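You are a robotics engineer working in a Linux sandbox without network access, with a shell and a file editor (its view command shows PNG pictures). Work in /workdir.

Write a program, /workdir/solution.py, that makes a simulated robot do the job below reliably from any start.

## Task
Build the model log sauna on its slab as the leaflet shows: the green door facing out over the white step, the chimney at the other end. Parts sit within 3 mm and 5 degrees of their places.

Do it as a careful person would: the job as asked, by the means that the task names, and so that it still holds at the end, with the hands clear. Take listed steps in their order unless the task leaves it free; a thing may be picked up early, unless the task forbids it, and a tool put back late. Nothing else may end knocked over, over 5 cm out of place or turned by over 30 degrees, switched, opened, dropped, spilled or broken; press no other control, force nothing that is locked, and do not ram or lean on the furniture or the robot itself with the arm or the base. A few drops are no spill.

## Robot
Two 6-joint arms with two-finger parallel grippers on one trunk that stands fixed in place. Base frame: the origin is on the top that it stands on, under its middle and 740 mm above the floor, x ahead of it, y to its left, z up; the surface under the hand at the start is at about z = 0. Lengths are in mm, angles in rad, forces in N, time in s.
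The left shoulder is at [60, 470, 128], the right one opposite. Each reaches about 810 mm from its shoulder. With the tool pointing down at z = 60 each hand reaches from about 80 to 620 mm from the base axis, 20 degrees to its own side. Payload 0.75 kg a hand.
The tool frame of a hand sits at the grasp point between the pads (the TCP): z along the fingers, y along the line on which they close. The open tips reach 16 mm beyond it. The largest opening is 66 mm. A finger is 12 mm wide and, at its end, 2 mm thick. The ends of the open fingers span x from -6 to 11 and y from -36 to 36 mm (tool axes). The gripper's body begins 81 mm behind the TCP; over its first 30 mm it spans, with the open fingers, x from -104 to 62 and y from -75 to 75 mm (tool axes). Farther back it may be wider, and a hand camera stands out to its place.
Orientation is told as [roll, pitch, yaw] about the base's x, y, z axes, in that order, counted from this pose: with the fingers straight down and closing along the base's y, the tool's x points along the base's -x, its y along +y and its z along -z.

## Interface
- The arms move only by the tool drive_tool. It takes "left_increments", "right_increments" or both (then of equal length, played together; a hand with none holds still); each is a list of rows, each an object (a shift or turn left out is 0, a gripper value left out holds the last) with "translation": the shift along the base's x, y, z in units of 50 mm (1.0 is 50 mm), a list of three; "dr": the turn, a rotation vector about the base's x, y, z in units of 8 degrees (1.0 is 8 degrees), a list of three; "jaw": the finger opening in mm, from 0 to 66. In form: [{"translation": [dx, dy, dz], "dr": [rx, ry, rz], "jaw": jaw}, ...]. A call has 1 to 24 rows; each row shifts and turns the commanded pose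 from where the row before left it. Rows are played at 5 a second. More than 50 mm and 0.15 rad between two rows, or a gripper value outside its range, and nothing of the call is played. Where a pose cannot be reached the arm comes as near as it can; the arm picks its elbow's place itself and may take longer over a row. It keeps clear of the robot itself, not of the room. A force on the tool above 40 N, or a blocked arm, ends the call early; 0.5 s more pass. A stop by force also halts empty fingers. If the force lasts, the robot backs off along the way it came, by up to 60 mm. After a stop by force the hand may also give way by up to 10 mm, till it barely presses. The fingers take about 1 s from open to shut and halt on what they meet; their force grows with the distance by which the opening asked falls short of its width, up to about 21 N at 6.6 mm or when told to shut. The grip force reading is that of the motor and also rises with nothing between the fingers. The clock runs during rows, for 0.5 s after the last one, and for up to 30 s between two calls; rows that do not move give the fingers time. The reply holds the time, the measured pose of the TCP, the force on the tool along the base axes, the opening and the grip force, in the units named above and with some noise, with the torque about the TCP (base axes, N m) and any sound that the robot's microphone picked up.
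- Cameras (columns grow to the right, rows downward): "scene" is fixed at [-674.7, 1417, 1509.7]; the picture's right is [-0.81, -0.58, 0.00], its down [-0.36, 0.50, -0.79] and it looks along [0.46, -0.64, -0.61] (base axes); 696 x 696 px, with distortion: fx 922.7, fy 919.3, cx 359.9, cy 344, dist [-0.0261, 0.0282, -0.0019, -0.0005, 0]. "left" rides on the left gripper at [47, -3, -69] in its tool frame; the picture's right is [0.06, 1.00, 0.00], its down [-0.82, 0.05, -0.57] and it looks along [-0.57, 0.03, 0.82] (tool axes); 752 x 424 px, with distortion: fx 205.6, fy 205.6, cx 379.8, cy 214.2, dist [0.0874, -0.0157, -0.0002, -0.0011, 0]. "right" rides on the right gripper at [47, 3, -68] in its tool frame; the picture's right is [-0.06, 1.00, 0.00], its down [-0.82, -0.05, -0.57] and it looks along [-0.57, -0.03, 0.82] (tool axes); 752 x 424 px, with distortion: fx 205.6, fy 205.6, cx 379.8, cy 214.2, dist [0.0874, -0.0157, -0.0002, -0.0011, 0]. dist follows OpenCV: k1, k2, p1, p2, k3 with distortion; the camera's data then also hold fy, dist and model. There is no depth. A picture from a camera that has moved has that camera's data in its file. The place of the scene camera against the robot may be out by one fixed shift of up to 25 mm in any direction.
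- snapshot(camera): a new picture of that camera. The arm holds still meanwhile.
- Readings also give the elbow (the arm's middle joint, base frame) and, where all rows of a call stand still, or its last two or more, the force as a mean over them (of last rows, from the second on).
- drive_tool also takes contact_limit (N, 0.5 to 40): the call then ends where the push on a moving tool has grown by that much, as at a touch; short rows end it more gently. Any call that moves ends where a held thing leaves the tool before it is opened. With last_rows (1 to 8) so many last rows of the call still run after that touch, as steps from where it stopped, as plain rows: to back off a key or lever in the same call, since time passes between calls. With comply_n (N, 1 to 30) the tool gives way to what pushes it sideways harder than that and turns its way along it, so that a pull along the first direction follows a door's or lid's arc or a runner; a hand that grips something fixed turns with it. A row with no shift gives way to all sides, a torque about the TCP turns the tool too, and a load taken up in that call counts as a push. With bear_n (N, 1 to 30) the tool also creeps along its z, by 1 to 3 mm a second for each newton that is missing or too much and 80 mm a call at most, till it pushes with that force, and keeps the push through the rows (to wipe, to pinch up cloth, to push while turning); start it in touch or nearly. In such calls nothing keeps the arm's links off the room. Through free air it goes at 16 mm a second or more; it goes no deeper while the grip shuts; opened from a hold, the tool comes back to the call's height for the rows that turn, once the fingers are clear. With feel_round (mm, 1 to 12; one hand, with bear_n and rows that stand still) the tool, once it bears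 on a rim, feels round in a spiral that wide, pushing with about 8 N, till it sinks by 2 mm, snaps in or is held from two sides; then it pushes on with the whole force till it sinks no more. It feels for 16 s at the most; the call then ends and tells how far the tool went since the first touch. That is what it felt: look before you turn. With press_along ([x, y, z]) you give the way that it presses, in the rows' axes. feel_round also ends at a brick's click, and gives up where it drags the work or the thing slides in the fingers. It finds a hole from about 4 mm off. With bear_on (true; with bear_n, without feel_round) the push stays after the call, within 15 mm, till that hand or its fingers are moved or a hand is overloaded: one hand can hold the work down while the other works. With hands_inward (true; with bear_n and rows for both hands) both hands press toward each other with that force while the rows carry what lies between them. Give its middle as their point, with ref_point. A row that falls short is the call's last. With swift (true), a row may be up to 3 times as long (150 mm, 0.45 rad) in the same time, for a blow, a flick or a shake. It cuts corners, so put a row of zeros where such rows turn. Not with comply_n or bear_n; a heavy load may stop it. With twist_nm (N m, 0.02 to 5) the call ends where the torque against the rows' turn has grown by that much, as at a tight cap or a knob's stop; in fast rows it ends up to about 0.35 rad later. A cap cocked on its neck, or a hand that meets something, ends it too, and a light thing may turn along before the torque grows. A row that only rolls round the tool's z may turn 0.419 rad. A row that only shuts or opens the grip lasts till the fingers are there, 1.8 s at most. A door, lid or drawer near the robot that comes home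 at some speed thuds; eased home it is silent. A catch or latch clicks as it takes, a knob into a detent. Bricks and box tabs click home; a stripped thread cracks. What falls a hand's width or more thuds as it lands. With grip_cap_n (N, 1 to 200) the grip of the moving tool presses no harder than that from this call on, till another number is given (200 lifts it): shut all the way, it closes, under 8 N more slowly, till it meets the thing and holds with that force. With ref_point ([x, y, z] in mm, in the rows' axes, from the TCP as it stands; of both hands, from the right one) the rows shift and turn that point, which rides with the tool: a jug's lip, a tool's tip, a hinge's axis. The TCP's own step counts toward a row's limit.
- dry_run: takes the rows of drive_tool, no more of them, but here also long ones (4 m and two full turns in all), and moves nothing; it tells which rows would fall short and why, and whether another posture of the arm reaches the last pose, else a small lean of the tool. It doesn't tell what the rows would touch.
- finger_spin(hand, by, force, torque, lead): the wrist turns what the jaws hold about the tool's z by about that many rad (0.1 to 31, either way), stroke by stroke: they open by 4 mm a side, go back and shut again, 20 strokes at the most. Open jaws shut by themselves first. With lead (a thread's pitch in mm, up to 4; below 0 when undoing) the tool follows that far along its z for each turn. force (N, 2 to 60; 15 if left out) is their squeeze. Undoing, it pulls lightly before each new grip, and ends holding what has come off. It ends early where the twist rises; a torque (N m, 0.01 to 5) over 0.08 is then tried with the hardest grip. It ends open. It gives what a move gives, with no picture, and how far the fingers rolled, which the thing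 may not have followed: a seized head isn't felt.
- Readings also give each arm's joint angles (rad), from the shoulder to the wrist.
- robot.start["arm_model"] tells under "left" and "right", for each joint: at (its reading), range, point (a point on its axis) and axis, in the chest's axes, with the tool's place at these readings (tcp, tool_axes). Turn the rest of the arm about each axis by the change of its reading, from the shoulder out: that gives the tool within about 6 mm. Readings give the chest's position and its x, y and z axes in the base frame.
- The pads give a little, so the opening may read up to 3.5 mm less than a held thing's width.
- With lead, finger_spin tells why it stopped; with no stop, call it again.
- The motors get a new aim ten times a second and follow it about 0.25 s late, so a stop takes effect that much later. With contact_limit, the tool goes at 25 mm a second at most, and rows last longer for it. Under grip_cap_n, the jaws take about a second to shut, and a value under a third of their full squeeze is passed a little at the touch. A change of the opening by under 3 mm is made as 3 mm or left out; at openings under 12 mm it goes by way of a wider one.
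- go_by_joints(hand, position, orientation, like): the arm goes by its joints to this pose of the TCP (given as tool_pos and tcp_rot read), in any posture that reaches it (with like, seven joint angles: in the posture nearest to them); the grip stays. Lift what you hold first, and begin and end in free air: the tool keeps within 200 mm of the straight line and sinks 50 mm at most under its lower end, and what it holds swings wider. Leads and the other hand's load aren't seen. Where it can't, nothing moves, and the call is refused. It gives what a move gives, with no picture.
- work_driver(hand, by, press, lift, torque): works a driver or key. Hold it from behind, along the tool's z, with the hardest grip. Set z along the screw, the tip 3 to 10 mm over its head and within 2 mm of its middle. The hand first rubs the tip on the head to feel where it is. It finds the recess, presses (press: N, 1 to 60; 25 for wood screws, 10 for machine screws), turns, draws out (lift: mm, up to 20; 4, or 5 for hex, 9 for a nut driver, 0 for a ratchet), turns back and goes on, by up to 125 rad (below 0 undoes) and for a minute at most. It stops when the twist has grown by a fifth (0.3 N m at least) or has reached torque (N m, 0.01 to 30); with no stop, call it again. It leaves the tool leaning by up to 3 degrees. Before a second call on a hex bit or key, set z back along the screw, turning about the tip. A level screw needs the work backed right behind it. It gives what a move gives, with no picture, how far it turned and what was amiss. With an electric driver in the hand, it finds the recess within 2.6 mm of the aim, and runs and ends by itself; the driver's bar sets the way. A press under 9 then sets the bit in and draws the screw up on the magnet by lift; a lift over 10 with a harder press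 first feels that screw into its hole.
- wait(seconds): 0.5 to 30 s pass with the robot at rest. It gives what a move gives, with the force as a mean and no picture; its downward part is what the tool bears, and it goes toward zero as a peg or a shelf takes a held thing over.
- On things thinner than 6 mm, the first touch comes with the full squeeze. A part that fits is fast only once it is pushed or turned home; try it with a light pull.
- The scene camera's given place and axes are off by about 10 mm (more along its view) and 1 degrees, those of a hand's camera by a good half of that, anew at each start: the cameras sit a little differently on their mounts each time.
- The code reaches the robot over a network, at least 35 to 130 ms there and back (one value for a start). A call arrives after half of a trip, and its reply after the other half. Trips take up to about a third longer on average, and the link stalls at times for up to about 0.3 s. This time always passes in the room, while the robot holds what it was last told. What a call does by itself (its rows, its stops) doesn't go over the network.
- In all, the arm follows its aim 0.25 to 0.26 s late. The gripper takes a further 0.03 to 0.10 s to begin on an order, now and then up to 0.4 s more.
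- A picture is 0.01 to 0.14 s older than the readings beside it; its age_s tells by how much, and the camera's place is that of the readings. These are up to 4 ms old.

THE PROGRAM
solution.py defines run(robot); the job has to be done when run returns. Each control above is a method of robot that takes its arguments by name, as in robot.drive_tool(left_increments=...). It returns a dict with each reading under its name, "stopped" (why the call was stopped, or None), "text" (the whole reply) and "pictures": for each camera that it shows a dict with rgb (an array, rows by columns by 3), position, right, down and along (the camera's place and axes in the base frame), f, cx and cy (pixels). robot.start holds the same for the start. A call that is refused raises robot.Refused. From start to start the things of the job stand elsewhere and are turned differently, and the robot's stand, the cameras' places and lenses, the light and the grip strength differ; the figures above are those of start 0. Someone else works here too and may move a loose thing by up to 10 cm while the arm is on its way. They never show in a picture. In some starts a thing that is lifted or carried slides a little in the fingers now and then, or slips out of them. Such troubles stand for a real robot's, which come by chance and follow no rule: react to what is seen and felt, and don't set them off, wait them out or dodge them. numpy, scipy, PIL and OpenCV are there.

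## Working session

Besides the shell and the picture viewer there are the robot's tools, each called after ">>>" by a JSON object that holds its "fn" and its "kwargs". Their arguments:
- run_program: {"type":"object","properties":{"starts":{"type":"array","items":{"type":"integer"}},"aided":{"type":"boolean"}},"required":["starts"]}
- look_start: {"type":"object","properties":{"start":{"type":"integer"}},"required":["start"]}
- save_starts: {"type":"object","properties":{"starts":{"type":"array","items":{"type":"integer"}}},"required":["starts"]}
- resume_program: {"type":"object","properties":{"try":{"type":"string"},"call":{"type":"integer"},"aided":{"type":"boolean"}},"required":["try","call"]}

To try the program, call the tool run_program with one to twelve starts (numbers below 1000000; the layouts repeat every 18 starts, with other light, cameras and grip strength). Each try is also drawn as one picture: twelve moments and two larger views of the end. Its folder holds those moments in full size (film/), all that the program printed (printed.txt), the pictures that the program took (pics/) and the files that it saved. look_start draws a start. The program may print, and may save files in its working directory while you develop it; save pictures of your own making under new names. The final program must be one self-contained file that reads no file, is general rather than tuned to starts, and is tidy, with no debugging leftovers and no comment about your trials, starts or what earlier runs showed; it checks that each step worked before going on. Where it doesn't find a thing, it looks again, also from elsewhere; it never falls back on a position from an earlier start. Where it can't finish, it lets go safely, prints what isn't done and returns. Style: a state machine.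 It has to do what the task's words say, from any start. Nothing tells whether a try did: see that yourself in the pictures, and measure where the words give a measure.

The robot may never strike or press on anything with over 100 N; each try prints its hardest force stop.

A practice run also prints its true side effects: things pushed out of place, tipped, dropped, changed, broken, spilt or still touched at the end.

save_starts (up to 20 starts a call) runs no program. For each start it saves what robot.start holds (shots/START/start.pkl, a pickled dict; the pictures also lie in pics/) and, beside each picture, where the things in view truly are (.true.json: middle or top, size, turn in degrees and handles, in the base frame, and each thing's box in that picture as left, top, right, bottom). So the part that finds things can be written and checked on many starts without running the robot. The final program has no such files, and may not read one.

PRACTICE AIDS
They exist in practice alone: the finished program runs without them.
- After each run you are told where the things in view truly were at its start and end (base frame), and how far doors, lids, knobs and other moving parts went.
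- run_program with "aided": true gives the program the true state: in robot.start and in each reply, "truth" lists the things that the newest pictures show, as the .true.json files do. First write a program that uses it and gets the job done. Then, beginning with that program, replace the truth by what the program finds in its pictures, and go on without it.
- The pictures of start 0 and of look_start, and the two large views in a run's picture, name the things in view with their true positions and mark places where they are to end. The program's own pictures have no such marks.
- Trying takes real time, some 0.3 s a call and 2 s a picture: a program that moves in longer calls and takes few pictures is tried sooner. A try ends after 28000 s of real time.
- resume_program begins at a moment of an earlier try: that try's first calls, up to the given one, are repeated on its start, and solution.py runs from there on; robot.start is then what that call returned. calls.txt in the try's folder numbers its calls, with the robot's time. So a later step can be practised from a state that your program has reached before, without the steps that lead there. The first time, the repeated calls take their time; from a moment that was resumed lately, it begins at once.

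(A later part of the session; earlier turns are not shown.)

```bash
cd /workdir && cat src/a_*.py src/f_*.py src/g_*.py
```

```text
"""Builds the model log sauna with two arms, guided by their hand cameras."""
import itertools
from collections import namedtuple
from contextlib import suppress

import cv2
import numpy as np
from scipy.ndimage import distance_transform_edt, gaussian_filter, map_coordinates
from scipy.optimize import least_squares
from scipy.spatial import ConvexHull, KDTree
from scipy.spatial.transform import Rotation


# ---------------------------------------------------------------- poses

def pose(at=(0, 0, 0), turn=(0, 0, 0)):
    """4 x 4 pose from a position and a rotation vector or matrix."""
    T = np.eye(4)
    T[:3, :3] = turn if np.ndim(turn) == 2 else cv2.Rodrigues(np.array(turn, float))[0]
    T[:3, 3] = at
    return T


def flat(x, y, z, yaw):
    return pose((x, y, z), (0, 0, yaw))


def inv(T):
    return pose(-T[:3, :3].T @ T[:3, 3], T[:3, :3].T)


def apply(T, points):
    return np.asarray(points, float) @ T[:3, :3].T + T[:3, 3]


def rotvec(R):
    return Rotation.from_matrix(R[:3, :3]).as_rotvec()


def nudge(step):
    """Pose of a small step (shift, rotation vector)."""
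    return pose(step[:3], step[3:])


def step_of(T):
    return np.r_[T[:3, 3], rotvec(T)]


def adjoint(T):
    """Carries a small step from T's own frame into its parent's."""
    R = T[:3, :3]
    return np.block([[R, np.cross(T[:3, 3], R.T).T], [np.zeros((3, 3)), R]])


def rolled(T, angle):
    return T @ pose(turn=(angle, 0, 0))


def roll_of(T):
    """How far a pose is turned about its own x from where its y is level."""
    return np.arctan2(T[2, 1], T[2, 2])


def unit(v):
    return v / np.maximum(np.linalg.norm(v, axis=-1, keepdims=True), 1e-12)


def ramp(value, low, high):
    return np.clip((value - low) / (high - low), 0, 1)


# ---------------------------------------------------------------- what is known of the world

def spread(shift, lift, tilt, turn):
    """Standard deviations of a pose, from mm (level, up) and degrees (tilt, turn)."""
    return np.r_[shift, shift, lift, np.radians([tilt, tilt, turn])]


ARM_SPREAD = np.r_[np.radians([1.2, .6, .8, 2.5, 2.5, 2.5]), 6, 6, 2, np.radians([.3, .3]), spread(1, 1.2, .25, .1)]
VIEW_SPREAD = spread(.6, .6, .2, .15)
MOUNT_SPREAD = np.r_[3.5, 3.5, 7, .007, .007, .007]
FITS = 0.52                                            # the least share of a thing's edges that must be found


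class Camera:
    """A hand camera. Its true place on the gripper is found from the fingers' outline."""

    def __init__(self, robot, arm):
        picture = robot.start['pictures'][arm.side]
        U, _, V = np.linalg.svd(np.c_[picture['right'], picture['down'], picture['along']])
        self.robot, self.arm, self.lens, self.masks = robot, arm, Lens(picture), {}
        self.mount = inv(read_tool(robot.start, arm.side)) @ pose(picture['position'], U @ V)

    def calibrate(self, views):
        """Takes views at one opening: only the fingers are dark in nearly all of them."""
        red = np.percentile([view.rgb[..., 0] for view in views], 80, axis=0).astype(np.float32)
        red = cv2.resize(red, None, fx=3, fy=3, interpolation=cv2.INTER_CUBIC)
        dark = red < np.percentile(red, [15, 70]).mean() + 4
        distance = (distance_transform_edt(~dark) - distance_transform_edt(dark)) / 3
        rim = np.vstack([np.linspace(*FINGER_RIM[edge], count + 2)[1:-1] for edge, count in (([1, 0], 12), ([1, 2], 5), ([3, 4], 12))])
        rim = np.vstack([(rim + (0, views[0].width / 2, 0)) * (1, s, 1) for s in (-1, 1)])

        def misses(step):
            pixels = self.lens.project(apply(inv(self.mount @ nudge(step * MOUNT_SPREAD)), rim))
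            return np.r_[map_coordinates(distance, 3 * pixels.T[::-1] + 1, order=1, mode='nearest'), step]

        guesses = [np.r_[shift, 0, 0, 0] for shift in itertools.product(np.arange(-3.5, 3.6, 0.7), repeat=3)]
        best = least_squares(misses, min(guesses, key=lambda step: abs(misses(step)).clip(0, 8).sum()), loss='soft_l1')
        self.mount, self.masks = self.mount @ nudge(best.x * MOUNT_SPREAD), {}

    def clear(self, width):
        """1 where the fingers leave the view free."""
        width = 2 * int(width / 2)
        if width not in self.masks:
            fingers = [(shape, inv(self.mount) @ pose((0, s * width / 2, 0))) for shape, s in zip(FINGERS, (-1, 1))]
            free = np.isinf(cast(fingers, self.lens.rays.reshape(-1, 3))[0]).reshape(self.lens.rays.shape[:2])
            free = cv2.resize(free.astype(np.float32), tuple(self.lens.size)) > 0.5
            self.masks[width] = cv2.erode(free.astype(np.float32), np.ones((5, 5)))
        return self.masks[width]

    def sight(self, tool, width, points):
        """How well points show from this tool pose, leaving other things aside: 1 for all of them from 100 mm."""
        points = apply(inv(tool @ self.mount), points)
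        return (sample(self.clear(width), self.lens.project(points)) * 100 / np.linalg.norm(points, axis=1)).mean()

    def shoot(self):
        self.arm.take(self.robot.wait(seconds=0.5))
        return View(self, self.robot.snapshot(camera=self.arm.side)['pictures'][self.arm.side]['rgb'])


class View:
    """A picture with the state of the arm that took it."""

    def __init__(self, camera, rgb):
        self.camera, self.arm, self.lens = camera, camera.arm, camera.lens
        self.rgb, self.q, self.width = rgb, camera.arm.q, camera.arm.width

    def image(self):
        return self.rgb.astype(np.float32) + BLACK_LEVEL

    def clear(self):
        return self.camera.clear(self.width)

    def pose(self):
        return self.arm.tool(self.q) @ self.camera.mount

    def sight(self, points):
        return self.camera.sight(self.arm.tool(self.q), self.width, points)


class Body:
    """A thing. Its pose is kept against its parent: the table (None), the slab or an arm."""

    def __init__(self, kind):
        self.parent = self.local = self.goal = None
        self.become(kind)

    def become(self, kind):
        self.kind, self.shape = kind, SHAPES[kind]
        return self

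    def pose(self):
        if isinstance(self.parent, Arm):
            return self.parent.tool() @ self.local
        return self.parent.pose() @ self.local if self.parent else self.local

    def roll(self):
        return roll_of(self.pose()) if self.kind in LOGS else 0

    def stance(self):
        """The pose by which the thing is gripped: a log counts as upright, however far it has rolled."""
        return rolled(self.pose(), -self.roll())

    def points(self):
        return apply(self.pose(), self.shape.wires)


class Tally:
    """Edge points found and expected: those that fix a thing along x, along y and in turn, those of its mark, and all."""

    def __init__(self, sums):
        shares = sums[:, 0] / (sums[:, 1] + 1e-9)
        unmarked = ramp(sums[3, 1], 6, 14) * ramp(shares[3], 0.25, 0.08)
        self.sums, self.score, self.mark = sums, (shares[:3].min() + shares[4]) / 2 - 0.35 * unmarked, shares[3]
        self.found, self.seen = sums[4]
        self.net = 2 * self.found - self.seen


class World:
    """The poses of all things and the errors of both arms, with their joint covariance."""

    def __init__(self, arms):
        self.arms = arms
        self.slab, self.leaflet, self.probe = Body('slab'), Body('leaflet'), Body('long')
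        self.parts = [Body(kind) for kind, count in KIT.items() for _ in range(count)]
        owners = arms + [self.slab, self.leaflet, self.probe] + self.parts
        ends = np.cumsum([0] + [len(owner.errors) if owner in arms else 6 for owner in owners])
        self.rows = {owner: np.arange(a, b) for owner, a, b in zip(owners, ends, ends[1:])}
        self.cov = np.zeros((ends[-1], ends[-1]))
        for arm in arms:
            self.doubt(self.rows[arm][:-6], ARM_SPREAD)

    def known(self):
        return [body for body in [self.slab, self.leaflet, self.probe] + self.parts if body.local is not None]

    def scene(self, without=None):
        return [(body.shape, body.pose()) for body in self.known() if body is not without]

    def doubt(self, rows, deviations):
        self.cov[rows], self.cov[:, rows] = 0, 0
        self.cov[rows, rows] = deviations ** 2

    def put(self, body, local, deviations, parent=None):
        body.parent, body.local = parent, local
        self.doubt(self.rows[body], deviations)

    def loosen(self, body, deviations):
        """Allows for a move of the thing, by so much along and about its parent's axes."""
        J = adjoint(inv(body.local)) * deviations
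        self.cov[np.ix_(self.rows[body], self.rows[body])] += J @ J.T

    def state(self):
        return [arm.errors for arm in self.arms], [(body, body.local) for body in self.known()], self.cov.copy()

    def restore(self, state, step=None):
        """Goes back to a state, and on from there by a step."""
        step = np.zeros(len(self.cov)) if step is None else step
        for arm, errors in zip(self.arms, state[0]):
            arm.errors = errors + step[self.rows[arm]]
        for body, local in state[1]:
            body.local = local @ nudge(step[self.rows[body]])
        self.cov = state[2].copy()

    def trace(self, view, members):
        """The members' outline in a view, and the function that gives its slopes against the whole state."""
        eye = inv(view.pose())
        bodies = self.known()
        poses = [eye @ body.pose() for body in bodies]
        outline = Outline(view.lens, view.clear(), [(body.shape, T) for body, T in zip(bodies, poses)], [bodies.index(m) for m in members])
        outline.body = np.array(bodies, object)[outline.member]
        by_arm = adjoint(inv(view.camera.mount)) @ view.arm.sensitivity(view.q)

        def slopes():
            J, in_camera = np.zeros((len(outline.point), len(self.cov))), outline.slopes()
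            for body in members:
                own = np.flatnonzero(outline.body == body)
                J[np.ix_(own, self.rows[body])] = in_camera[own] @ adjoint(eye @ body.pose())
                if body.parent is self.slab:
                    J[np.ix_(own, self.rows[self.slab])] = in_camera[own] @ adjoint(eye @ self.slab.pose())
                if body.parent is not view.arm:
                    J[np.ix_(own, self.rows[view.arm])] = -in_camera[own] @ by_arm
            return J
        return outline, slopes

    def fit(self, view, members, widest=30.):
        """Updates all that is known from the members' edges in a view. Gives a tally for each of them."""
        view.arm.errors = np.r_[view.arm.errors[:-6], np.zeros(6)]
        self.doubt(self.rows[view.arm][-6:], VIEW_SPREAD)
        before, image, step = self.state(), view.image(), np.zeros(len(self.cov))
        share, rounds_left = 1., 2
        while rounds_left:
            outline, slopes = self.trace(view, members)
            J = slopes()
            reach = (share * np.minimum(2.5 * np.sqrt(((J @ self.cov) * J).sum(1).clip(0)), widest)).clip(2.5)
            outline.match(image, view.clear(), reach)
            J, scale = slopes(), np.maximum(0.7, reach / 3)
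            weight = outline.weight / (scale ** 2 + outline.miss ** 2) / 6
            H = J.T @ (J * weight[:, None])
            after = np.linalg.solve(np.eye(len(H)) + self.cov @ H, self.cov)
            step = after @ (H @ step - J.T @ (weight * outline.miss))
            self.restore(before, step)
            share, rounds_left = share * 0.65, rounds_left - (reach.max(initial=0) < 3)
        self.cov = (after + after.T) / 2
        self.outline = outline
        counts = np.c_[outline.weight * (abs(outline.miss) < 2), outline.worth]
        tallies = {}
        for body in members:
            own, marked = outline.body == body, (outline.material == MARKS.get(body.kind)).sum(1) == 1
            tallies[body] = Tally(np.c_[J[:, self.rows[body][[0, 1, 5]]] ** 2, own & marked, own].T @ counts)
        return tallies

    def check(self, view, members, needed=FITS, widest=30.):
        """Like fit, but learns nothing from members that do not fit; they are left out and returned."""
        state, strays = self.state(), []
        while members:
            tallies = self.fit(view, members, widest)
            worst = min(members, key=lambda body: tallies[body].score if tallies[body].seen > 15 else 1)
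            if tallies[worst].seen <= 15 or tallies[worst].score >= needed:
                break
            self.restore(state)
            strays.append(worst)
            members = [body for body in members if body is not worst]
        return strays
# ---------------------------------------------------------------- finding things

CELL = 2.5
GRID = np.stack(np.meshgrid(np.arange(-60, 800, CELL), np.arange(-760, 760, CELL), indexing='ij'), -1)
ROBOT_FEET = [((x, s * 470), radius, height) for s in (-1, 1) for x, radius, height in ((60, 108, 25), (-50, 70, 70), (60, 60, 170))]
ROBOT_FEET.append(((0, 0), 55, 400))

# For each tint: the height at which it is sought, the materials that show it, and its kinds with the yaws (degrees) that it cannot tell apart.
Tint = namedtuple('Tint', 'height materials kinds')
TINTS = dict(grey=Tint(12, (SLATE, WHITE, SHINGLE, STONE), dict(leaflet=[0], slab=[0, 90, 180, 270], roof=[0, 90, 180, 270])),
             brick=Tint(18, (BRICK, SLATE, WHITE, SHINGLE, STONE), dict(chimney=[0, 30, 60])),
             wood=Tint(12, (WOOD, GREEN, BRICK), dict(door=[0, 180], gable=[0], long=[0], short=[0])),
             pale=Tint(12, (PALE, PALE_NOTCH, PALE_END, WHITE), dict(beam=[0])))
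TINT_OF = {kind: name for name, tint in TINTS.items() for kind in tint.kinds}
ROLLS = dict(long=(0, 90, 45, -45), short=(0, 90, 45, -45), beam=(0, 90, 45, -45), door=(0, 90, -90, 45, -45), chimney=(0, 180))
FACES = dict(gable=[0, np.pi / 2], chimney=[0, np.pi / 2])
GUESSED = dict(leaflet=(15, .1, .2, 3), slab=(12, .1, .05, 3), roof=(8, .1, .2, 3), chimney=(5, .1, .2, 12))
STARTS = [flat(0, y, 0, yaw) for y, yaw in ((0, 0), (5, .07), (-5, -.07), (5, -.07), (-5, .07))]
VOXEL = 4.


def on_table(points):
    inside = (points[..., 0] > -30) & (points[..., 0] < 750) & (abs(points[..., 1]) < 690)
    for middle, radius, _ in ROBOT_FEET:
        inside &= np.linalg.norm(points[..., :2] - middle, axis=-1) > radius
    return inside


def tinted(view, tint, scene):
    """For each pixel: how much it shows a tint, judged against the table's colour; whether that can be judged;
    whether the scene has something there; whether that is of the tint; and how far away it is."""
    eye, rays = view.pose(), view.lens.rays
    depth, material, _, _ = cast([(shape, inv(eye) @ T) for shape, T in scene], rays.reshape(-1, 3))
    layers = np.stack([np.isfinite(depth), np.isin(material, TINTS[tint].materials), depth.clip(0, 5000)], -1)
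    layers = cv2.resize(layers.reshape(rays.shape).astype(np.float32), tuple(view.lens.size))
    covered, explained, depth = layers[..., 0] > 0.1, layers[..., 1] > 0.1, layers[..., 2]
    rays = rays @ eye[:3, :3].T
    table = on_table(eye[:3, 3] - rays * eye[2, 3] / np.minimum(rays[..., 2:], -1e-3)) & (view.clear() > covered)[1::4, 1::4]
    if table.sum() < 200:
        return 0 * depth, 0 * depth, covered, explained, depth
    colour = np.log(cv2.GaussianBlur(view.image(), (0, 0), 0.8)) @ TO_COLOUR.T.astype(np.float32)
    light, red, yellow = np.moveaxis(colour - np.median(colour[1::4, 1::4][table], 0), -1, 0)
    red = red - 0.55 * yellow
    if tint == 'pale':
        lit = ramp(light, -0.5, -0.25) * view.clear() * ~covered + 1e-4
        ground = cv2.GaussianBlur(light * lit, (0, 0), 12) / cv2.GaussianBlur(lit, (0, 0), 12)
        value = ramp(light - ground, 0, 0.15) * ramp(abs(red), 0.1, 0.05) * ramp(yellow, -0.25, -0.18)
    else:
        grey, brick = ramp(yellow, -0.1, -0.2), ramp(cv2.morphologyEx(red, cv2.MORPH_CLOSE, np.ones((4, 4))), 0.24, 0.36)
        value = dict(grey=grey, brick=np.maximum(brick, 0.6 * grey),
                     wood=np.maximum(ramp(red, 0.04, 0.1), ramp(red, -0.1, -0.2)))[tint]
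    return value.astype(np.float32), view.clear(), covered, explained, depth


def tint_map(views, tint, scene):
    """A top view of a tint where the scene leaves the table free; steep and near views count most."""
    height = TINTS[tint].height
    plane, total = np.dstack([GRID, np.full(GRID.shape[:2], height)]), np.zeros(GRID.shape[:2] + (2,))
    for view in views:
        value, judged, covered, _, _ = tinted(view, tint, scene)
        eye, free = view.pose(), judged * ~covered
        points = apply(inv(eye), plane)
        weight = (300 * (eye[2, 3] - height) / (points ** 2).sum(-1)) ** 4
        total += sample(np.dstack([value * free, free]), view.lens.project(points)) * weight[..., None]
    return (total[..., 0] + 4e-4) / (total[..., 1] + 1e-3) * on_table(GRID)


def stencil(shape, yaw):
    """Weights that give 1 on a map that shows just the shape's footprint, and 0 on an even one."""
    half = (shape.high - shape.low)[:2] / 2
    apart = np.maximum(7, 0.1 * half)
    count = int(np.linalg.norm(half + apart + 5) / CELL)
    cells = np.stack(np.meshgrid(*[np.arange(-count, count + 1) * CELL] * 2, indexing='ij'), -1) @ flat(0, 0, 0, yaw)[:2, :2]
    beyond = abs(cells) - half
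    inside = ramp(beyond.max(-1), 0, -CELL)
    rims = [ramp(abs(beyond[..., k] - apart[k]), 5, 2.5) * (beyond[..., 1 - k] < 0) for k in (0, 1)]
    return (inside / inside.sum() - sum(rim / rim.sum() for rim in rims) / 2).astype(np.float32)


def peaks(image, shape, count):
    """The best matches of a shape's footprint on a map, as (response, pose)."""
    yaws = np.radians(np.arange(-90, 90, 5))
    responses = np.array([cv2.filter2D(image.astype(np.float32), -1, stencil(shape, yaw), borderType=cv2.BORDER_CONSTANT) for yaw in yaws])
    best, found = responses.max(0), []
    for _ in range(count):
        cell = np.unravel_index(best.argmax(), best.shape)
        found.append((best[cell], flat(*GRID[cell], 0, yaws[responses[:, cell[0], cell[1]].argmax()])))
        offset = (GRID - GRID[cell]) @ found[-1][1][:2, :2]
        best[(abs(offset) < np.maximum(0.4 * (shape.high - shape.low)[:2], 20)).all(-1)] = 0
    return [(response, T) for response, T in found if response > 0.25]


def try_pose(world, views, body, T):
    """Puts a thing at a guessed pose and fits it to the views that show it best."""
    world.put(body, T, spread(*GUESSED.get(body.kind, (4, .1, .2, 2.5))))
    best = sorted(views, key=lambda view: -view.sight(body.points()))[:3]
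    return Tally(sum(world.fit(view, [body])[body].sums for view in best))


def trials(world, views, kind, T):
    """Tallies, first and last poses of fits that start at a guess and, if that leaves doubt, beside it. Nothing is learnt from them."""
    probe, state = world.probe.become(kind), world.state()
    for start in STARTS:
        tally, fitted = try_pose(world, views, probe, T @ start), probe.local
        probe.local = None
        world.restore(state)
        yield tally, T @ start, fitted
        if tally.score > 0.72 or (start is STARTS[0] and tally.score < 0.35):
            break


def resting(shape, turn=(0, 0, 0)):
    """The pose in which a shape rests on the table with its middle over the origin."""
    T = pose(turn=turn) @ pose(-shape.middle)
    return raised(T, -apply(T, shape.points)[:, 2].min())


def clash(shape, T, body):
    """Whether a shape at this pose would share its place with a thing."""
    D = inv(body.pose()) @ T
    return max(body.shape.depth(apply(D, shape.middle)), shape.depth(apply(inv(D), body.shape.middle))) > -2


def find(world, views, missing, needed=FITS):
    """Seeks the missing things, upright on the table, in what the known things leave unexplained. Enters those it finds."""
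    for tint, (_, _, kinds) in TINTS.items():
        wanted = [body for body in missing if body.kind in kinds]
        if not wanted:
            continue
        image, guesses = tint_map(views, tint, world.scene()), []
        for kind in {body.kind for body in wanted}:
            for (response, T), yaw in itertools.product(peaks(image, SHAPES[kind], len(wanted) + 2), np.radians(kinds[kind])):
                guesses += [(2 * tally.score + response + (tally.mark - 0.5) * (kind in MARKS), kind, first, fitted)
                            for tally, first, fitted in trials(world, views, kind, T @ flat(0, 0, 0, yaw) @ resting(SHAPES[kind]))
                            if tally.score > needed and tally.seen > 20]
        for _, kind, first, fitted in sorted(guesses, key=lambda guess: -guess[0]):
            body = next((body for body in wanted if body.kind == kind and body.local is None), None)
            if body and not any(clash(body.shape, fitted, other) for other in world.known()):
                state = world.state()
                if try_pose(world, views, body, fitted).score < needed:
                    world.restore(state)
                    try_pose(world, views, body, first)


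def find_slab(world, views):
    """Finds the slab in one view and learns both arms' errors from the others. Tells whether each arm's views bear it out."""
    state = world.state()
    for view in views:
        find(world, [view], [world.slab], 0.8)
        if world.slab.local is not None:
            doubtful = [view for view in views if world.check(view, [world.slab], 0.7, 40)]
            doubtful = [view.arm for view in doubtful if world.check(view, [world.slab], 0.7, 40)]
            if all(doubtful.count(arm) <= len(views) / 5 for arm in world.arms):
                return True
            world.slab.local = None
            world.restore(state)
    return False


def clues(world, views, kinds):
    """The points on the table that look most like parts of these kinds and that no known thing explains."""
    found = [peak for kind in kinds for peak in peaks(tint_map(views, TINT_OF[kind], world.scene()), SHAPES[kind], 2)]
    return [apply(T, (0, 0, 12)) for _, T in sorted(found, key=lambda peak: -peak[0])[:3]]


def evidence(views, tint, scene, points):
    """How much the views speak for an unknown thing of a tint at each point, from -1 to 1."""
    total = 0
    for view in views:
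        value, judged, _, explained, depth = tinted(view, tint, scene)
        seen = apply(inv(view.pose()), points)
        pixels = view.lens.project(seen)
        total += sample(np.minimum(2 * value - 1, ~explained) * judged, pixels) * (seen[..., 2] < sample(depth, pixels))
    return total / len(views)


def lookalikes(kind, T):
    """T and the other poses in which a kind of part would fill about the same space."""
    middle = SHAPES[kind].middle
    return [T @ rolled(flat(*middle, yaw), roll) @ pose(-middle)
            for roll in np.radians(ROLLS.get(kind, [0])) for yaw in np.radians(TINTS[TINT_OF[kind]].kinds[kind])]


def settled(shape, field, corner, relief, roll, chance, count=3000):
    """A random search that narrows down on the pose which rests on the relief and covers the most evidence: level at a roll, or else at any tilt."""
    inner = chance.uniform(shape.low, shape.high, (2000, 3))
    inner = inner[shape.depth(inner) > 0][:80] - shape.middle
    odds = field.clip(0).max(2).ravel().astype(float) ** 3 + 1e-9
    places = corner[:2] + VOXEL * np.transpose(np.unravel_index(chance.choice(odds.size, count, p=odds / odds.sum()), field.shape[:2]))
    free = np.array([roll is None, roll is None, 1])
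    turns = Rotation.from_rotvec(chance.normal(size=(count, 3)) * 2 * free) * Rotation.from_rotvec((roll or 0, 0, 0))
    sides = np.array([(np.cos(a), np.sin(a), 0) for a in np.arange(6) * np.pi / 3])
    for scale in np.geomspace(1, 0.05, 22):
        places = places + 15 * scale * chance.normal(size=(count, 2))
        turns = Rotation.from_rotvec(0.3 * scale * chance.normal(size=(count, 3)) * free) * turns
        arms = inner @ turns.inv().as_matrix()
        points = arms + np.c_[places, np.zeros(count)][:, None]
        clear = points[..., 2] - relief.around(points.reshape(-1, 3), 0).reshape(count, -1)
        points[..., 2] -= clear.min(1, keepdims=True) - 1
        wobble = np.where(arms @ sides.T > 0, clear[..., None], np.inf).min(1).max(1) - clear.min(1)
        scores = map_coordinates(field, (points - corner).T / VOXEL, order=1, cval=-1).mean(0) - wobble.clip(4, 30) / 100
        best = scores.argsort()[-count // 10:].repeat(10)
        places, turns = places[best], turns[best]
    T = pose((*places[-1], 0), turns[-1].as_matrix()) @ pose(-shape.middle)
    return scores.max(), raised(T, -relief.room(apply(T, shape.wires), 0))


def tumbled(views, kind, scene, centre):
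    """Guesses for a part that has fallen near a point: lying on each of its faces, or leaning on something."""
    shape, chance, corner, found = SHAPES[kind], np.random.default_rng(0), np.r_[centre[:2] - 200, 0], []
    field = gaussian_filter(evidence(views, TINT_OF[kind], scene, corner + VOXEL * np.moveaxis(np.indices((100, 100, 50)), 0, -1)), 1)
    relief = Relief(scene)
    for roll in FACES.get(kind, [0]) + [None] * 3:
        score, T = settled(shape, field, corner, relief, roll, chance)
        if score > 0 and all(KDTree(apply(other, shape.wires)).query(apply(T, shape.wires))[0].mean() > 5.5 for other in found):
            found.append(T)
    return [guess for T in found for guess in lookalikes(kind, rolled(T, -roll_of(T) * (kind in LOGS)))]
```

```bash
cd /workdir && cat src/e_*.py src/h_*.py
```

```text
# ---------------------------------------------------------------- moving an arm

PLAY = np.array([4.5, 12, 6, 1.5, 1.5, 4]) / 1000      # how far each joint trails its command, rad
SCATTER = np.array([.7, 2, 3, 2.5, 2.5, 3]) / 1000     # how exactly it makes a small step, rad
SLIP = np.array([1.4, 2.5, 3.5, 4, 4, 4]) / 1000     # a joint that has moved this far is sliding, rad
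OPEN = 66.
# Points of the hand, in the tool's frame, and how far the robot keeps each of them from the arm's own foot.
BULK = np.array([(x, s * y, z, keep) for x, y, z, keep in ((1, 37, -65, 160), (-130, 45, -112, 95), (119, 27, -73, 73)) for s in (-1, 1)])


class Stopped(Exception):
    """A move ended early: the tool met something or lost what it held."""


def between(A, B, share):
    """The pose that lies this share of the straight way from A to B."""
    turn = pose(turn=share * rotvec(B @ inv(A)))[:3, :3]
    return pose(A[:3, 3] + share * (B[:3, 3] - A[:3, 3]), turn @ A[:3, :3])


def gap(A, B):
    """Shift and turn from A to B along the world's axes."""
    return np.r_[B[:3, 3] - A[:3, 3], rotvec(B @ inv(A))]


def raised(T, height):
    return pose((0, 0, height)) @ T


class Arm:
    """One arm. Poses are true poses in the world; the errors of its readings are learnt from pictures."""

    def __init__(self, robot, side):
        self.robot, self.side, self.sign = robot, side, 1 if side == 'left' else -1
        self.chain = Chain(robot.start, side)
        self.aim = read_tool(robot.start, side)
        self.errors, self.lead, self.troubles = np.zeros(23), np.zeros(6), []
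        self.take(robot.start)

    def take(self, reply):
        self.q = self.chain.solve(read_tool(reply, self.side))
        self.width, self.time = reply[self.side + '_gripper_width'], reply['t']

    def ends(self):
        """The errors at the shoulder and at the tool."""
        shoulder = pose(self.chain.shoulder)
        return shoulder @ nudge(np.r_[self.errors[6:11], 0]) @ inv(shoulder), nudge(self.errors[11:17] + self.errors[17:])

    def tool(self, q=None):
        base, tip = self.ends()
        return base @ self.chain.tool((self.q if q is None else q) + self.errors[:6]) @ tip

    def sensitivity(self, q):
        """The tool's step, in its own frame, for a change of each error."""
        at_shoulder = adjoint(inv(self.tool(q)) @ pose(self.chain.shoulder))[:, :5]
        return np.hstack([self.chain.jacobian(q + self.errors[:6]), at_shoulder, np.eye(6), np.eye(6)])

    def joints(self, T):
        base, tip = self.ends()
        return self.chain.solve(inv(base) @ T @ inv(tip)) - self.errors[:6]

    def command(self, q):
        """About the command that holds the joints at these angles: the farther out the tool is, the lower it hangs."""
        T = self.chain.tool(q)
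        return raised(T, 0.035 * self.radius(T) - 13)

    def slack(self, T):
        """Reach to spare at this pose, both for the true arm and for its command."""
        base, tip = self.ends()
        return min(self.chain.slack(inv(base) @ T @ inv(tip)), self.chain.slack(self.command(self.joints(T))))

    def foot_room(self, T):
        """How much nearer to the arm's own foot the hand could come."""
        points = apply(self.command(self.joints(T)), BULK[:, :3])
        return (np.linalg.norm(points - (*self.chain.shoulder[:2], 11), axis=1) - BULK[:, 3]).min()

    def overreach(self, T):
        """By how much (mm) a pose would have to come nearer to be reached with ease."""
        bend = self.chain.solve(self.command(self.joints(T)))[4]
        return max(0, 5 - self.slack(T), 60 * (bend + 0.06 - self.chain.limits[4, 1]))

    def radius(self, T):
        return np.linalg.norm(T[:2, 3] - self.chain.shoulder[:2])

    def drawn_in(self, T, by):
        return pose(np.r_[unit(self.chain.shoulder[:2] - T[:2, 3]) * max(by, 0), 0]) @ T

    def within_reach(self, T):
        """The pose drawn in toward the shoulder as far as need be; where that does not help, the wrist is eased."""
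        for _ in range(16):
            excess, spare = self.overreach(T), self.radius(T) - 280
            if not excess:
                break
            if spare > 1:
                T = self.drawn_in(T, min(excess + 2, spare))
            else:
                T = pose(T[:3, 3], self.tool(self.joints(T) - 0.05 * np.eye(6)[4])[:3, :3])
        return T

    def at_ease(self, T):
        """Whether a pose is clear of the arm's own foot and of the joints' ends."""
        q = self.joints(T)
        return not self.overreach(T) and self.foot_room(T) > 10 and (abs(q - self.chain.limits.mean(1)) < np.ptp(self.chain.limits, axis=1) / 2 - 0.15).all()

    def drive(self, aims, jaw=None, still=0, **options):
        """Plays commanded poses, cut into rows that the robot accepts."""
        rows, q, aimed = [], self.q, self.chain.solve(self.aim)
        for A, B in zip([self.aim] + aims, aims):
            step = gap(A, B)
            count = int(max(np.linalg.norm(step[:3]) / 45, np.linalg.norm(step[3:]) / 0.14)) + 1
            rows += [dict(translation=(step[:3] / 50 / count).tolist(), dr=(step[3:] / np.radians(8) / count).tolist())] * count
        rows += [dict(translation=[0, 0, 0])] * still
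        if jaw is not None:
            rows[0] = dict(rows[0], jaw=float(jaw))
        self.aim = aims[-1] if aims else self.aim
        for first in range(0, len(rows), 24):
            reply = self.robot.drive_tool(**{self.side + '_increments': rows[first:first + 24]}, **options)
            self.take(reply)
            if reply['stopped']:
                self.aim, self.lead = read_tool(reply, self.side), np.zeros(6)
                raise Stopped(reply['stopped'])
            if 'out of reach' in reply['text']:
                self.aim, self.lead = self.command(self.q), np.zeros(6)
                return
        moved = self.q - q
        self.lead = self.lead + self.chain.solve(self.aim) - aimed - moved
        sliding = np.where(abs(moved) > 0.02, 1, np.sign(moved) == np.sign(self.lead)) * abs(moved) > SLIP
        self.lead = np.where(sliding, np.sign(moved) * PLAY, self.lead)

    def travel(self, poses, **options):
        """A long, quick move; it ends within about a centimetre."""
        drift = gap(self.command(self.q), self.aim)[:3]
        self.aim = pose(drift.clip(-7, 7) - drift) @ self.aim
        self.drive([self.command(self.joints(T)) for T in poses], **options)
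        self.lead = self.lead / 2

    def must_be_near(self, T, distance):
        if np.linalg.norm(gap(self.tool(), T) * (1, 1, 1, 150, 150, 150)) > distance:
            raise Stopped('the arm did not get there')

    def aims_for(self, steps):
        """Commands for these joint steps from here; each begins by taking up the joints' play."""
        heading = np.sign(steps[-1])
        onward = heading * np.maximum(PLAY - heading * self.lead, np.where(abs(steps[-1]) < SLIP, SLIP / 2, 0))
        way = np.where(heading != 0, onward, self.lead.clip(-0.6 * PLAY, 0.6 * PLAY) - self.lead)
        return [self.chain.tool(self.chain.solve(self.aim) + way + step) for step in steps]

    def glide(self, T, stride=12., **options):
        """A short, straight move; it ends within a few millimetres."""
        here = self.tool()
        count = int(np.linalg.norm(gap(here, T)[:3]) / stride) + 1
        self.drive(self.aims_for([self.joints(between(here, T, (k + 1) / count)) - self.q for k in range(count)]), **options)

    def settle(self, T, within, point=(0, 0, 0), tries=12):
        """Brings a point of the tool to its place in T, within (x, y, z, roll, pitch, yaw); tells whether it got there."""
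        for _ in range(tries):
            self.must_be_near(T, 35)
            here = self.tool() @ pose(point)
            miss = gap(here, T @ pose(point)) / within
            if abs(miss).max() < 1:
                return True
            J = adjoint(pose(turn=here[:3, :3]) @ pose(-np.array(point))) @ self.chain.jacobian(self.q) / np.c_[within]
            self.drive(self.aims_for([self.best_step(J, miss)]))
        return False

    def best_step(self, J, miss):
        """Of the steps that would end within bounds, the one likely to leave the least miss; joints that are not needed stay still."""
        choices = []
        for used in list(itertools.product((False, True), repeat=6))[1:]:
            step, used = np.zeros(6), np.array(used)
            step[used] = np.linalg.lstsq(J[:, used], miss, rcond=None)[0]
            scatter = used * (SCATTER + 0.1 * (PLAY - np.sign(step) * self.lead).clip(0) + 0.03 * abs(step))
            left = J @ step - miss
            choices.append((abs(left).max() > 0.85, (left ** 2).sum() + ((J * scatter) ** 2).sum(), step.tolist()))
        return np.array(min(choices)[2])

    def above(self, T, height):
        """The pose from which the shoulder alone lowers the tool by this height into T."""
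        return self.tool(self.joints(T) - self.dip(T, height))

    def dip(self, T, height):
        return np.eye(6)[1] * height / self.radius(T)

    def lower(self, height):
        """Lowers the tool by the shoulder alone, so that the other joints stay where friction holds them."""
        count, sag = int(abs(height) / 4) + 1, self.chain.solve(self.aim) - self.q - self.lead
        self.drive(self.aims_for([self.dip(self.tool(), height * (k + 1) / count) for k in range(count)]))
        self.lead = self.chain.solve(self.aim) - self.q - sag

    def jaws(self, width):
        self.drive([], jaw=width, still=2)




# ---------------------------------------------------------------- the leaflet's steps

class Goal:
    """A part's place in the slab's frame, where the step lies toward -y."""

    def __init__(self, kind, x, y, z, yaw=0):
        self.kind, self.place = kind, flat(x, y + DIM['house_y'], z, np.radians(yaw))


COURSES = [[Goal('long', -55, 0, 30, 90), Goal('long', 55, 0, 30, 90)],
           [Goal('door', 0, -70, 42), Goal('short', 0, 70, 42)],
           [Goal('long', -55, 0, 54, 90), Goal('long', 55, 0, 54, 90)],
           [Goal('door', 0, -70, 66), Goal('short', 0, 70, 66)],
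           [Goal('long', -55, 0, 78, 90), Goal('long', 55, 0, 78, 90)],
           [Goal('gable', 0, -70, 78.3), Goal('gable', 0, 70, 78.3)],
           [Goal('beam', 0, 0, 126, 90)],
           [Goal('roof', 0, 0, 89.6)],
           [Goal('chimney', 0, 50, 144.2)]]
LEVEL = {goal: level for level, course in enumerate(COURSES) for goal in course}
TURNS = dict(long=2, short=2, door=1, gable=2, beam=2, roof=1, chimney=4)                  # how many turns look alike
SINKS = dict(long=5.7, short=5.7, door=5.7, gable=5.7, beam=12., roof=10., chimney=12.5)   # how far a part sinks into its seat


def alike(kind, T):
    """The poses that look the same as T for a kind of part."""
    return [T @ flat(0, 0, 0, 2 * np.pi * k / TURNS[kind]) for k in range(TURNS[kind])]


def seated(shape, seat, T):
    """Whether a part at this pose is down in a seat."""
    points = 0.7 * np.array(box(*zip(shape.low, shape.high)))
    return abs(apply(T, points) - apply(seat, points)).max() < 2.9


# ---------------------------------------------------------------- grips and room

PAD = np.array([3., 0, 8])                             # the middle of the pads, in the tool's frame
PAD_GIVE = 1.1                                         # how much less than a held part's width the opening reads
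JAW_ROOM = 18.                                         # how much wider than a part the jaws open
HOVER = 40.                                            # the height over a grip or a seat at which the tool arrives
BODY = np.array(box(np.linspace(-40, 62, 7), np.linspace(-75, 75, 9), (-81, -130))
                + box((-104, -85, -60), np.linspace(-35, 35, 5), (-81, -130)) + box((-45, 0, 45), (-45, 0, 45), (-170, -210))
                + box([64], (-21, 0, 21), [-57]) + box([77], (-21, 0, 21), [-76]))


def fingers(width):
    """Points on the fingers at an opening, in the tool's frame."""
    points = np.linspace(box((-2, 3, 8), (0, 1.5), [15.7]), box((-26, -2, 22), (6, 31), [-50]), 16).reshape(-1, 3)
    return np.vstack([(points + (0, width / 2, 0)) * (1, s, 1) for s in (-1, 1)])


def hand(width):
    return np.vstack([BODY, fingers(width)])


class Grip:
    """A way to hold a shape: the pads close along the y of a frame on it, and the tool leans about that line."""

    def __init__(self, shape, frame, lean, cost):
        left, right = shape.span(frame)
        self.width, self.opening = left + right, min(left + right + JAW_ROOM, OPEN)
        self.frame = frame @ pose((0, (right - left) / 2, 0))
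        self.pose = self.frame @ pose(turn=(0, lean, 0)) @ DOWN @ pose(-PAD)
        self.cost, self.fingers = cost + (lean / 0.5) ** 2, fingers(self.opening)
        self.possible = shape.depth(apply(self.pose, fingers(self.width))).max() < 0.5 and shape.depth(apply(self.pose, BODY)).max() < -8

    def tilted(self, angle):
        """The tool's pose on the part, leaning sideways; the part lines up with the pads as it is lifted."""
        return rolled(self.frame, angle) @ inv(self.frame) @ self.pose


def grips_of(kind, height, offsets, turns=((0, 0), (180, 0)), lever=30, most=45):
    """Grips at a height, at offsets along the part and at turns (degrees, with their cost)."""
    frames = [(flat(0, 0, height, np.radians(turn)) @ pose((offset, 0, 0)), cost + (offset / lever) ** 2)
              for turn, cost in turns for offset in offsets]
    grips = [Grip(SHAPES[kind], frame, lean, cost) for frame, cost in frames for lean in np.radians(np.arange(-most, most + 1, 7.5))]
    return [grip for grip in grips if grip.possible]


ALONG = (-30, -15, 0, 15, 30)
GRIPS = dict(long=grips_of('long', 0.5, (-87, -48, *ALONG, 48, 87)), short=grips_of('short', 0.5, (-72, *ALONG, 72)),
             door=grips_of('door', 0.5, (-72, -31, -8, 0, 8, 31, 72)),
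             gable=grips_of('gable', 33, ALONG), beam=grips_of('beam', 3, (-87, -48, *ALONG, 48, 87)),
             roof=grips_of('roof', 62, (-24, -12, 0, 12, 24), ((90, 1), (270, 0)), 15),
             chimney=grips_of('chimney', 25, [0], [(turn, 0) for turn in (0, 90, 180, 270)], most=90))
EDGEWISE = [Grip(SHAPES['gable'], rolled(flat(0, 0, 20, turn), roll) @ pose((32 * s, 0, 1.5)), lean * s, 0)     # for a gable that lies flat
            for s, turn, roll, lean in itertools.product((-1, 1), (0, np.pi), (-np.pi / 2, np.pi / 2), (0, 0.35))]


def retreat(arm, tool):
    """The way by which a hand leaves a hand-over: back along its fingers, then toward its own side."""
    back = tool @ pose((0, 0, -55))
    return back, pose((0, 90 * arm.sign, 0)) @ back


def takers(part, first):
    """The ways for a second hand to take a part from a first grip, as (cost, the part's pose in the first hand, grip)."""
    others, found = KDTree(hand(first.opening)), []
    for local, grip in itertools.product([part.local, part.local @ pose(turn=(0, np.pi, 0))][:1 + (part.kind in LOGS)], GRIPS[part.kind]):
        room = others.query(apply(local @ grip.pose, hand(grip.opening)))[0].min()
< truncated lines 296-301 >
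...s Relief:
    """How high things reach over each cell of the table."""

    def __init__(self, scene):
        field = np.where((GRID[..., 0] > 790) | (abs(GRID[..., 1]) > 690), 400., 0)
        for middle, radius, height in ROBOT_FEET:
            field[np.linalg.norm(GRID - middle, axis=-1) < radius] = height
        sky = np.array([0, 0, 1e6])
        for shape, T in scene:
            corners = apply(T, shape.points)[:, :2]
            under = ((GRID > corners.min(0)) & (GRID < corners.max(0))).all(-1)
            rays = np.c_[GRID[under], np.zeros(under.sum())] - sky
            field[under] = np.maximum(field[under], sky[2] * (1 - shape.cast(apply(inv(T), sky), rays @ T[:3, :3])[0]))
        self.field, self.widened = field.astype(np.float32), {}

    def around(self, points, margin):
        """The greatest height within a margin around each point."""
        if margin not in self.widened:
            size = 2 * round(margin / CELL) + 1
            self.widened[margin] = cv2.dilate(self.field, cv2.getStructuringElement(cv2.MORPH_ELLIPSE, (size, size)))
        cells = ((points[:, :2] - GRID[0, 0]) / CELL).round().astype(int).clip(0, np.array(GRID.shape[:2]) - 1)
        return self.widened[margin][cells[:, 0], cells[:, 1]]

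    def room(self, points, margin):
        return (points[:, 2] - self.around(points, margin)).min()


def effort(arm, tool, grip, relief):
    """The cost of coming down to a tool pose with a grip's opening; infinite where it cannot be done."""
    if arm.chain.slack(tool) < -20:
        return np.inf
    tips, body = apply(tool, grip.fingers), apply(tool, BODY)
    if relief.room(tips, 2.5) < 1 or relief.room(body, 7.5) < 7:
        return np.inf
    slack, q = min(arm.slack(raised(tool, HOVER)), arm.foot_room(tool) + 6), arm.joints(raised(tool, HOVER / 2))
    if slack < 6 or (q < arm.chain.limits[:, 0] + 0.08).any() or (q > arm.chain.limits[:, 1] - 0.08).any():
        return np.inf
    trouble = sum(np.exp(-((gap(T, tool) * (1, 1, 0, 80, 80, 80) / 25) ** 2).sum()) for T in arm.troubles)
    return (25 / slack) ** 2 + (relief.room(tips, 5) < 1) + 2 * (relief.room(body, 15) < 15) + 4 * trouble


def way(arm, corners, points, relief):
    """The cost and the poses of a way past some corners. The joints turn evenly, and the tool rises where its points come near something."""
    path = [corners[0]]
    for A, B in zip(corners, corners[1:]):
        q, turn = arm.joints(A), arm.joints(B) - arm.joints(A)
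        count = int(np.ceil(max(abs(turn).max() / 0.055, np.linalg.norm(gap(A, B)[:3]) / 14) - 1e-3))
        path += [arm.tool(q + turn * (k + 1) / count) for k in range(count)]
    path, index = np.array(path), np.arange(len(path))
    path[:, 2, 3] = np.linspace(corners[0][2, 3], corners[-1][2, 3], len(path))
    margins, low = (2.5 + 5 * np.minimum(index, index[::-1])).clip(0, 12.5), path[:, 2, 3].copy()
    lift = np.array([max(0, 22 - relief.room(apply(T, points), margin)) for T, margin in zip(path, margins)])
    path[:, 2, 3] += (lift - 10 * (abs(index - index[:, None]) - 1).clip(0)).max(1)
    cost = len(path) + (path[:, 2, 3] - low).max() / 4 + 3 * max(map(arm.overreach, path[1:-1]), default=0)
    return cost, [arm.within_reach(T) for T in [*path[:-1:2], path[-1]]]


def route(arm, target, points, relief):
    """Poses on the way to a target: the direct way, or one that swings round nearer to the shoulder."""
    here = arm.tool()
    best = way(arm, [here, target], points, relief)
    for radius in (480, 420, 360, 300) if best[0] > 2 * len(best[1]) + 10 else ():
        corners = [arm.drawn_in(T, arm.radius(T) - radius) for T in (here, target)]
        best = min(best, way(arm, [here, *corners, target], points, relief), key=lambda choice: choice[0])
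    return best[1] + [target]


# ---------------------------------------------------------------- choosing the next move

# The pick is the tool's pose on the part. The place is in the slab's frame if there is a goal, else on the table.
Job = namedtuple('Job', 'cost arm part grip pick goal place')
Hold = namedtuple('Hold', 'cost arm grip pose')
Meeting = namedtuple('Meeting', 'cost tool local grip')  # the giver's tool pose, the part's pose in it and the taker's grip
EASY, DETOUR = 4.5, 2.                                 # a cost that is always accepted, and the extra cost of a move by way of the table
SPOTS = np.array(list(itertools.product(range(140, 581, 40), range(-520, 521, 40))))
MEETING_PLACES = [flat(x, y, 0, yaw) @ pose(turn=(0, pitch, 0))
                  for x, y, yaw, pitch in itertools.product(range(200, 441, 60), range(-240, 241, 80), (-0.5, 0, 0.5), (-0.4, 0, 0.4))]


def cheapest(choices):
    return min((choice for choice in choices if choice and np.isfinite(choice.cost)), key=lambda choice: choice.cost, default=None)


class Planner:
    def __init__(self, world):
        self.world, self.foreseen = world, {}

    def open_goals(self):
        return [goal for goal in LEVEL if all(part.goal is not goal for part in self.world.parts)]

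    def loose(self, kind=None):
        return [part for part in self.world.parts if part.local is not None and not part.goal and kind in (None, part.kind)]

    def relief(self, without=None):
        return Relief(self.world.scene(without))

    def future(self, goal):
        """The relief as it will be when a goal's turn comes."""
        world, later = self.world, {other.kind for other in LEVEL if LEVEL[other] >= LEVEL[goal]}
        staying = [body for body in world.known() if body.kind in later | {'slab', 'leaflet'}]
        built = [(SHAPES[other.kind], world.slab.pose() @ other.place) for other in LEVEL if LEVEL[other] < LEVEL[goal]]
        return Relief([(body.shape, body.pose()) for body in staying] + built)

    def pick(self, arm, T, grip, relief):
        """The best way to take a part at this pose with this grip."""
        straight = Hold(effort(arm, T @ grip.pose, grip, relief), arm, grip, grip.pose)
        if not -50 < arm.chain.slack(T @ grip.pose) < 35:
            return straight
        poses = [(grip.tilted(angle), 1 + 100 * angle ** 2) for angle in (-0.22, -0.12, 0.12, 0.22)]
        return min([straight] + [Hold(cost + effort(arm, T @ G, grip, relief), arm, grip, G) for G, cost in poses], key=lambda hold: hold.cost)

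    def picks(self, part, relief):
        holds = [self.pick(arm, part.stance(), grip, relief) for arm in self.world.arms for grip in GRIPS[part.kind]]
        return sorted((hold for hold in holds if np.isfinite(hold.cost)), key=lambda hold: hold.cost + hold.grip.cost)

    def seatings(self, goal, relief):
        """The ways to hold a part at its goal, the best first."""
        holds = [Hold(grip.cost + effort(arm, T @ grip.pose, grip, relief), arm, grip, T)
                 for T in alike(goal.kind, self.world.slab.pose() @ goal.place) for arm in self.world.arms for grip in GRIPS[goal.kind]]
        return sorted((hold for hold in holds if np.isfinite(hold.cost)), key=lambda hold: hold.cost)

    def straight(self, parts, goal, relief):
        """The best way to take one of the parts to a goal in one move."""
        best = None
        for cost, arm, grip, T in self.seatings(goal, relief):
            for part in parts if not best or cost < best.cost else ():
                pick = self.pick(arm, part.stance(), grip, relief)
                swing = abs(arm.joints(part.stance() @ pick.pose) - arm.joints(T @ grip.pose)).sum()
                best = cheapest([best, Job(cost + 0.7 * pick.cost + 0.25 * swing, arm, part, grip, pick.pose, goal, inv(self.world.slab.pose()) @ T)])
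        return best

    def spots(self, part, reliefs, turn=(0, 0, 0)):
        """Free places on the table for a part, the nearest first."""
        rest = resting(part.shape, turn)
        for spot in SPOTS[np.linalg.norm(SPOTS - part.pose()[:2, 3], axis=1).argsort()]:
            for yaw in np.radians(np.arange(0, 360, 30)):
                T = flat(*spot, 0, yaw) @ rest
                if all(relief.around(apply(T, part.shape.wires), 35).max() < 1 for relief in reliefs):
                    yield T

    def staged(self, part, relief, turn=(0, 0, 0)):
        """The best way to set a part down on the table, upright or with a turn, where it will be easy to take to its goal."""
        goal = next(goal for goal in self.open_goals() if goal.kind == part.kind)
        later, jobs = self.future(goal), []
        picks, seatings = self.picks(part, relief)[:24], self.seatings(goal, later)[:12]
        for T in self.spots(part, (relief, later), turn) if picks else ():
            onward = min((cost + 0.7 * effort(arm, T @ grip.pose, grip, later) for cost, arm, grip, _ in seatings), default=np.inf)
            if np.isfinite(onward):
                jobs.append(cheapest(Job(DETOUR + onward + 0.5 * (grip.cost + cost + effort(arm, T @ grip.pose, grip, relief)),
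                                         arm, part, grip, G, None, T) for cost, arm, grip, G in picks))
            if sum(job is not None for job in jobs) > 60:
                break
        return cheapest(jobs)

    def retrieved(self, part):
        """The best way just to get hold of a part, if need be with one finger slipping in close along its side."""
        relief, jobs = self.relief(without=part), []
        for grip, shift in itertools.product(GRIPS[part.kind] + EDGEWISE * (part.kind == 'gable'), (-10, -7, -4, 0, 4, 7, 10)):
            pick = grip.pose @ pose((0, shift, 0))
            tips = apply(part.stance() @ pick, grip.fingers)
            brushing = sum((relief.around(tips, margin) + 1 - tips[:, 2]).clip(0).mean() for margin in (0, 2.5, 5))
            jobs += [Job(grip.cost + (shift / 4) ** 2 + 40 * brushing + effort(arm, raised(part.stance() @ pick, 15), grip, relief),
                         arm, part, grip, pick, None, None) for arm in self.world.arms if tips[:, 2].min() > 0]
        return cheapest(jobs)

    def cleared(self, part, relief):
        """The best way to move aside a neighbour that keeps the fingers from a part."""
        near = [other for other in self.loose() if other is not part and np.linalg.norm(gap(other.pose(), part.pose())[:2]) < 200]
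        return cheapest(self.staged(other, relief) for other in near if self.picks(part, self.relief(without=other)))

    def early(self, goal, relief):
        """A move that takes the part for a late goal out of where the growing house would hem it in."""
        for part in self.loose(goal.kind):
            if np.linalg.norm(self.foreseen.get(part, np.inf) - part.pose()[:3, 3]) > 10:
                self.foreseen[part] = part.pose()[:3, 3]
                job = self.straight([part], goal, self.future(goal))
                if not job or job.cost > EASY:
                    job = cheapest([job, self.staged(part, relief)])
                    return job if job and not job.goal else None

    def put_down(self, job, roll):
        """The job changed so that its part, which is in the hand, is set down on the table at a roll."""
        relief = self.relief(without=job.part)
        jobs = (job._replace(cost=effort(job.arm, raised(T, 4) @ inv(job.part.local), job.grip, relief), goal=None, place=T)
                for T in self.spots(job.part, [relief], (roll, 0, 0)))
        return cheapest(itertools.islice((job for job in jobs if np.isfinite(job.cost)), 30))

    def meeting(self, job, taker):
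        """The best way to pass the job's part to the other arm: each wrist on its own side, and as low as there is room for both hands."""
        relief, points, choices = self.relief(without=job.part), hand(OPEN), []
        for (cost, local, grip), place in itertools.product(takers(job.part, job.grip)[:6], MEETING_PLACES):
            second = local @ grip.pose
            up, across = -unit(second[:3, 2] + (0, 0, 1)), unit(second[:3, 2] - (0, 0, 1)) * job.arm.sign
            first = place @ inv(pose(local[:3, 3], np.c_[np.cross(across, up), across, up]))
            stops = [(arm, T) for arm, tool in ((job.arm, first), (taker, first @ second)) for T in (tool, *retreat(arm, tool))]
            swept = np.vstack([apply(first @ local, job.part.shape.wires)] + [apply(T, points) for _, T in stops])
            height = max(110, 45 - relief.room(swept, 35))
            strain = sum(effort(arm, raised(T, height), grip, relief) for arm, T in stops[::3])
            if np.isfinite(strain):
                strain += sum(arm.overreach(raised(T, height)) + (0.3 / max(arm.joints(raised(T, height))[4], 0.01)) ** 2 for arm, T in stops)
                choices.append(Meeting(cost + strain + height / 30, raised(first, height), local, grip))
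        return cheapest(choices)

    def below(self, goal):
        return [part for part in self.world.parts if part.goal and LEVEL[part.goal] == LEVEL[goal] - 1]

    def seat(self, goal, place):
        """Where a part comes to rest at a goal: it follows most of what the parts below it are off, and the chimney goes with the roof."""
        below = self.below(goal)
        if below and goal.kind == 'chimney':
            return below[0].local @ inv(below[0].goal.place) @ place
        off = np.mean([gap(part.goal.place, part.local)[:3] for part in below] or [np.zeros(3)], axis=0)
        return pose(off * (0.8, 0.8, 0)) @ place

    def astray(self, part):
        """Whether a loose part lies on the slab or on another part."""
        slab, points = self.world.slab, part.points()
        on_slab = (abs(apply(inv(slab.pose()), points)[:, :2]) < slab.shape.high[:2]).all(1).any()
        return on_slab or points[:, 2].max() > np.ptp(part.shape.points[:, 2]) + 8

    def due(self):
        """The open goals of the leaflet's present step."""
        goals = self.open_goals()
        return [goal for goal in goals if LEVEL[goal] == LEVEL[goals[0]]]

    def next_job(self):
        relief, now = self.relief(), self.due()
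        for part in sorted(filter(self.astray, self.loose()), key=lambda part: -apply(part.pose(), part.shape.middle)[2]):
            around = self.relief(without=part)
            job = (cheapest(self.straight([part], goal, around) for goal in now if goal.kind == part.kind)
                   or self.staged(part, around) or self.retrieved(part))
            if job:
                return job
        for goal in self.open_goals()[len(now):]:
            job = KIT[goal.kind] == 1 and self.early(goal, relief)
            if job:
                return job
        job = cheapest(self.straight(self.loose(goal.kind), goal, relief) for goal in now)
        if job and job.cost < EASY:
            return job
        parts = {part for goal in now for part in self.loose(goal.kind)}
        return (cheapest([job] + [self.staged(part, relief) for part in parts]) or cheapest(self.cleared(part, relief) for part in parts)
                or cheapest(self.staged(part, relief, part.stance()[:3, :3]) for part in parts) or cheapest(map(self.retrieved, parts)))
```

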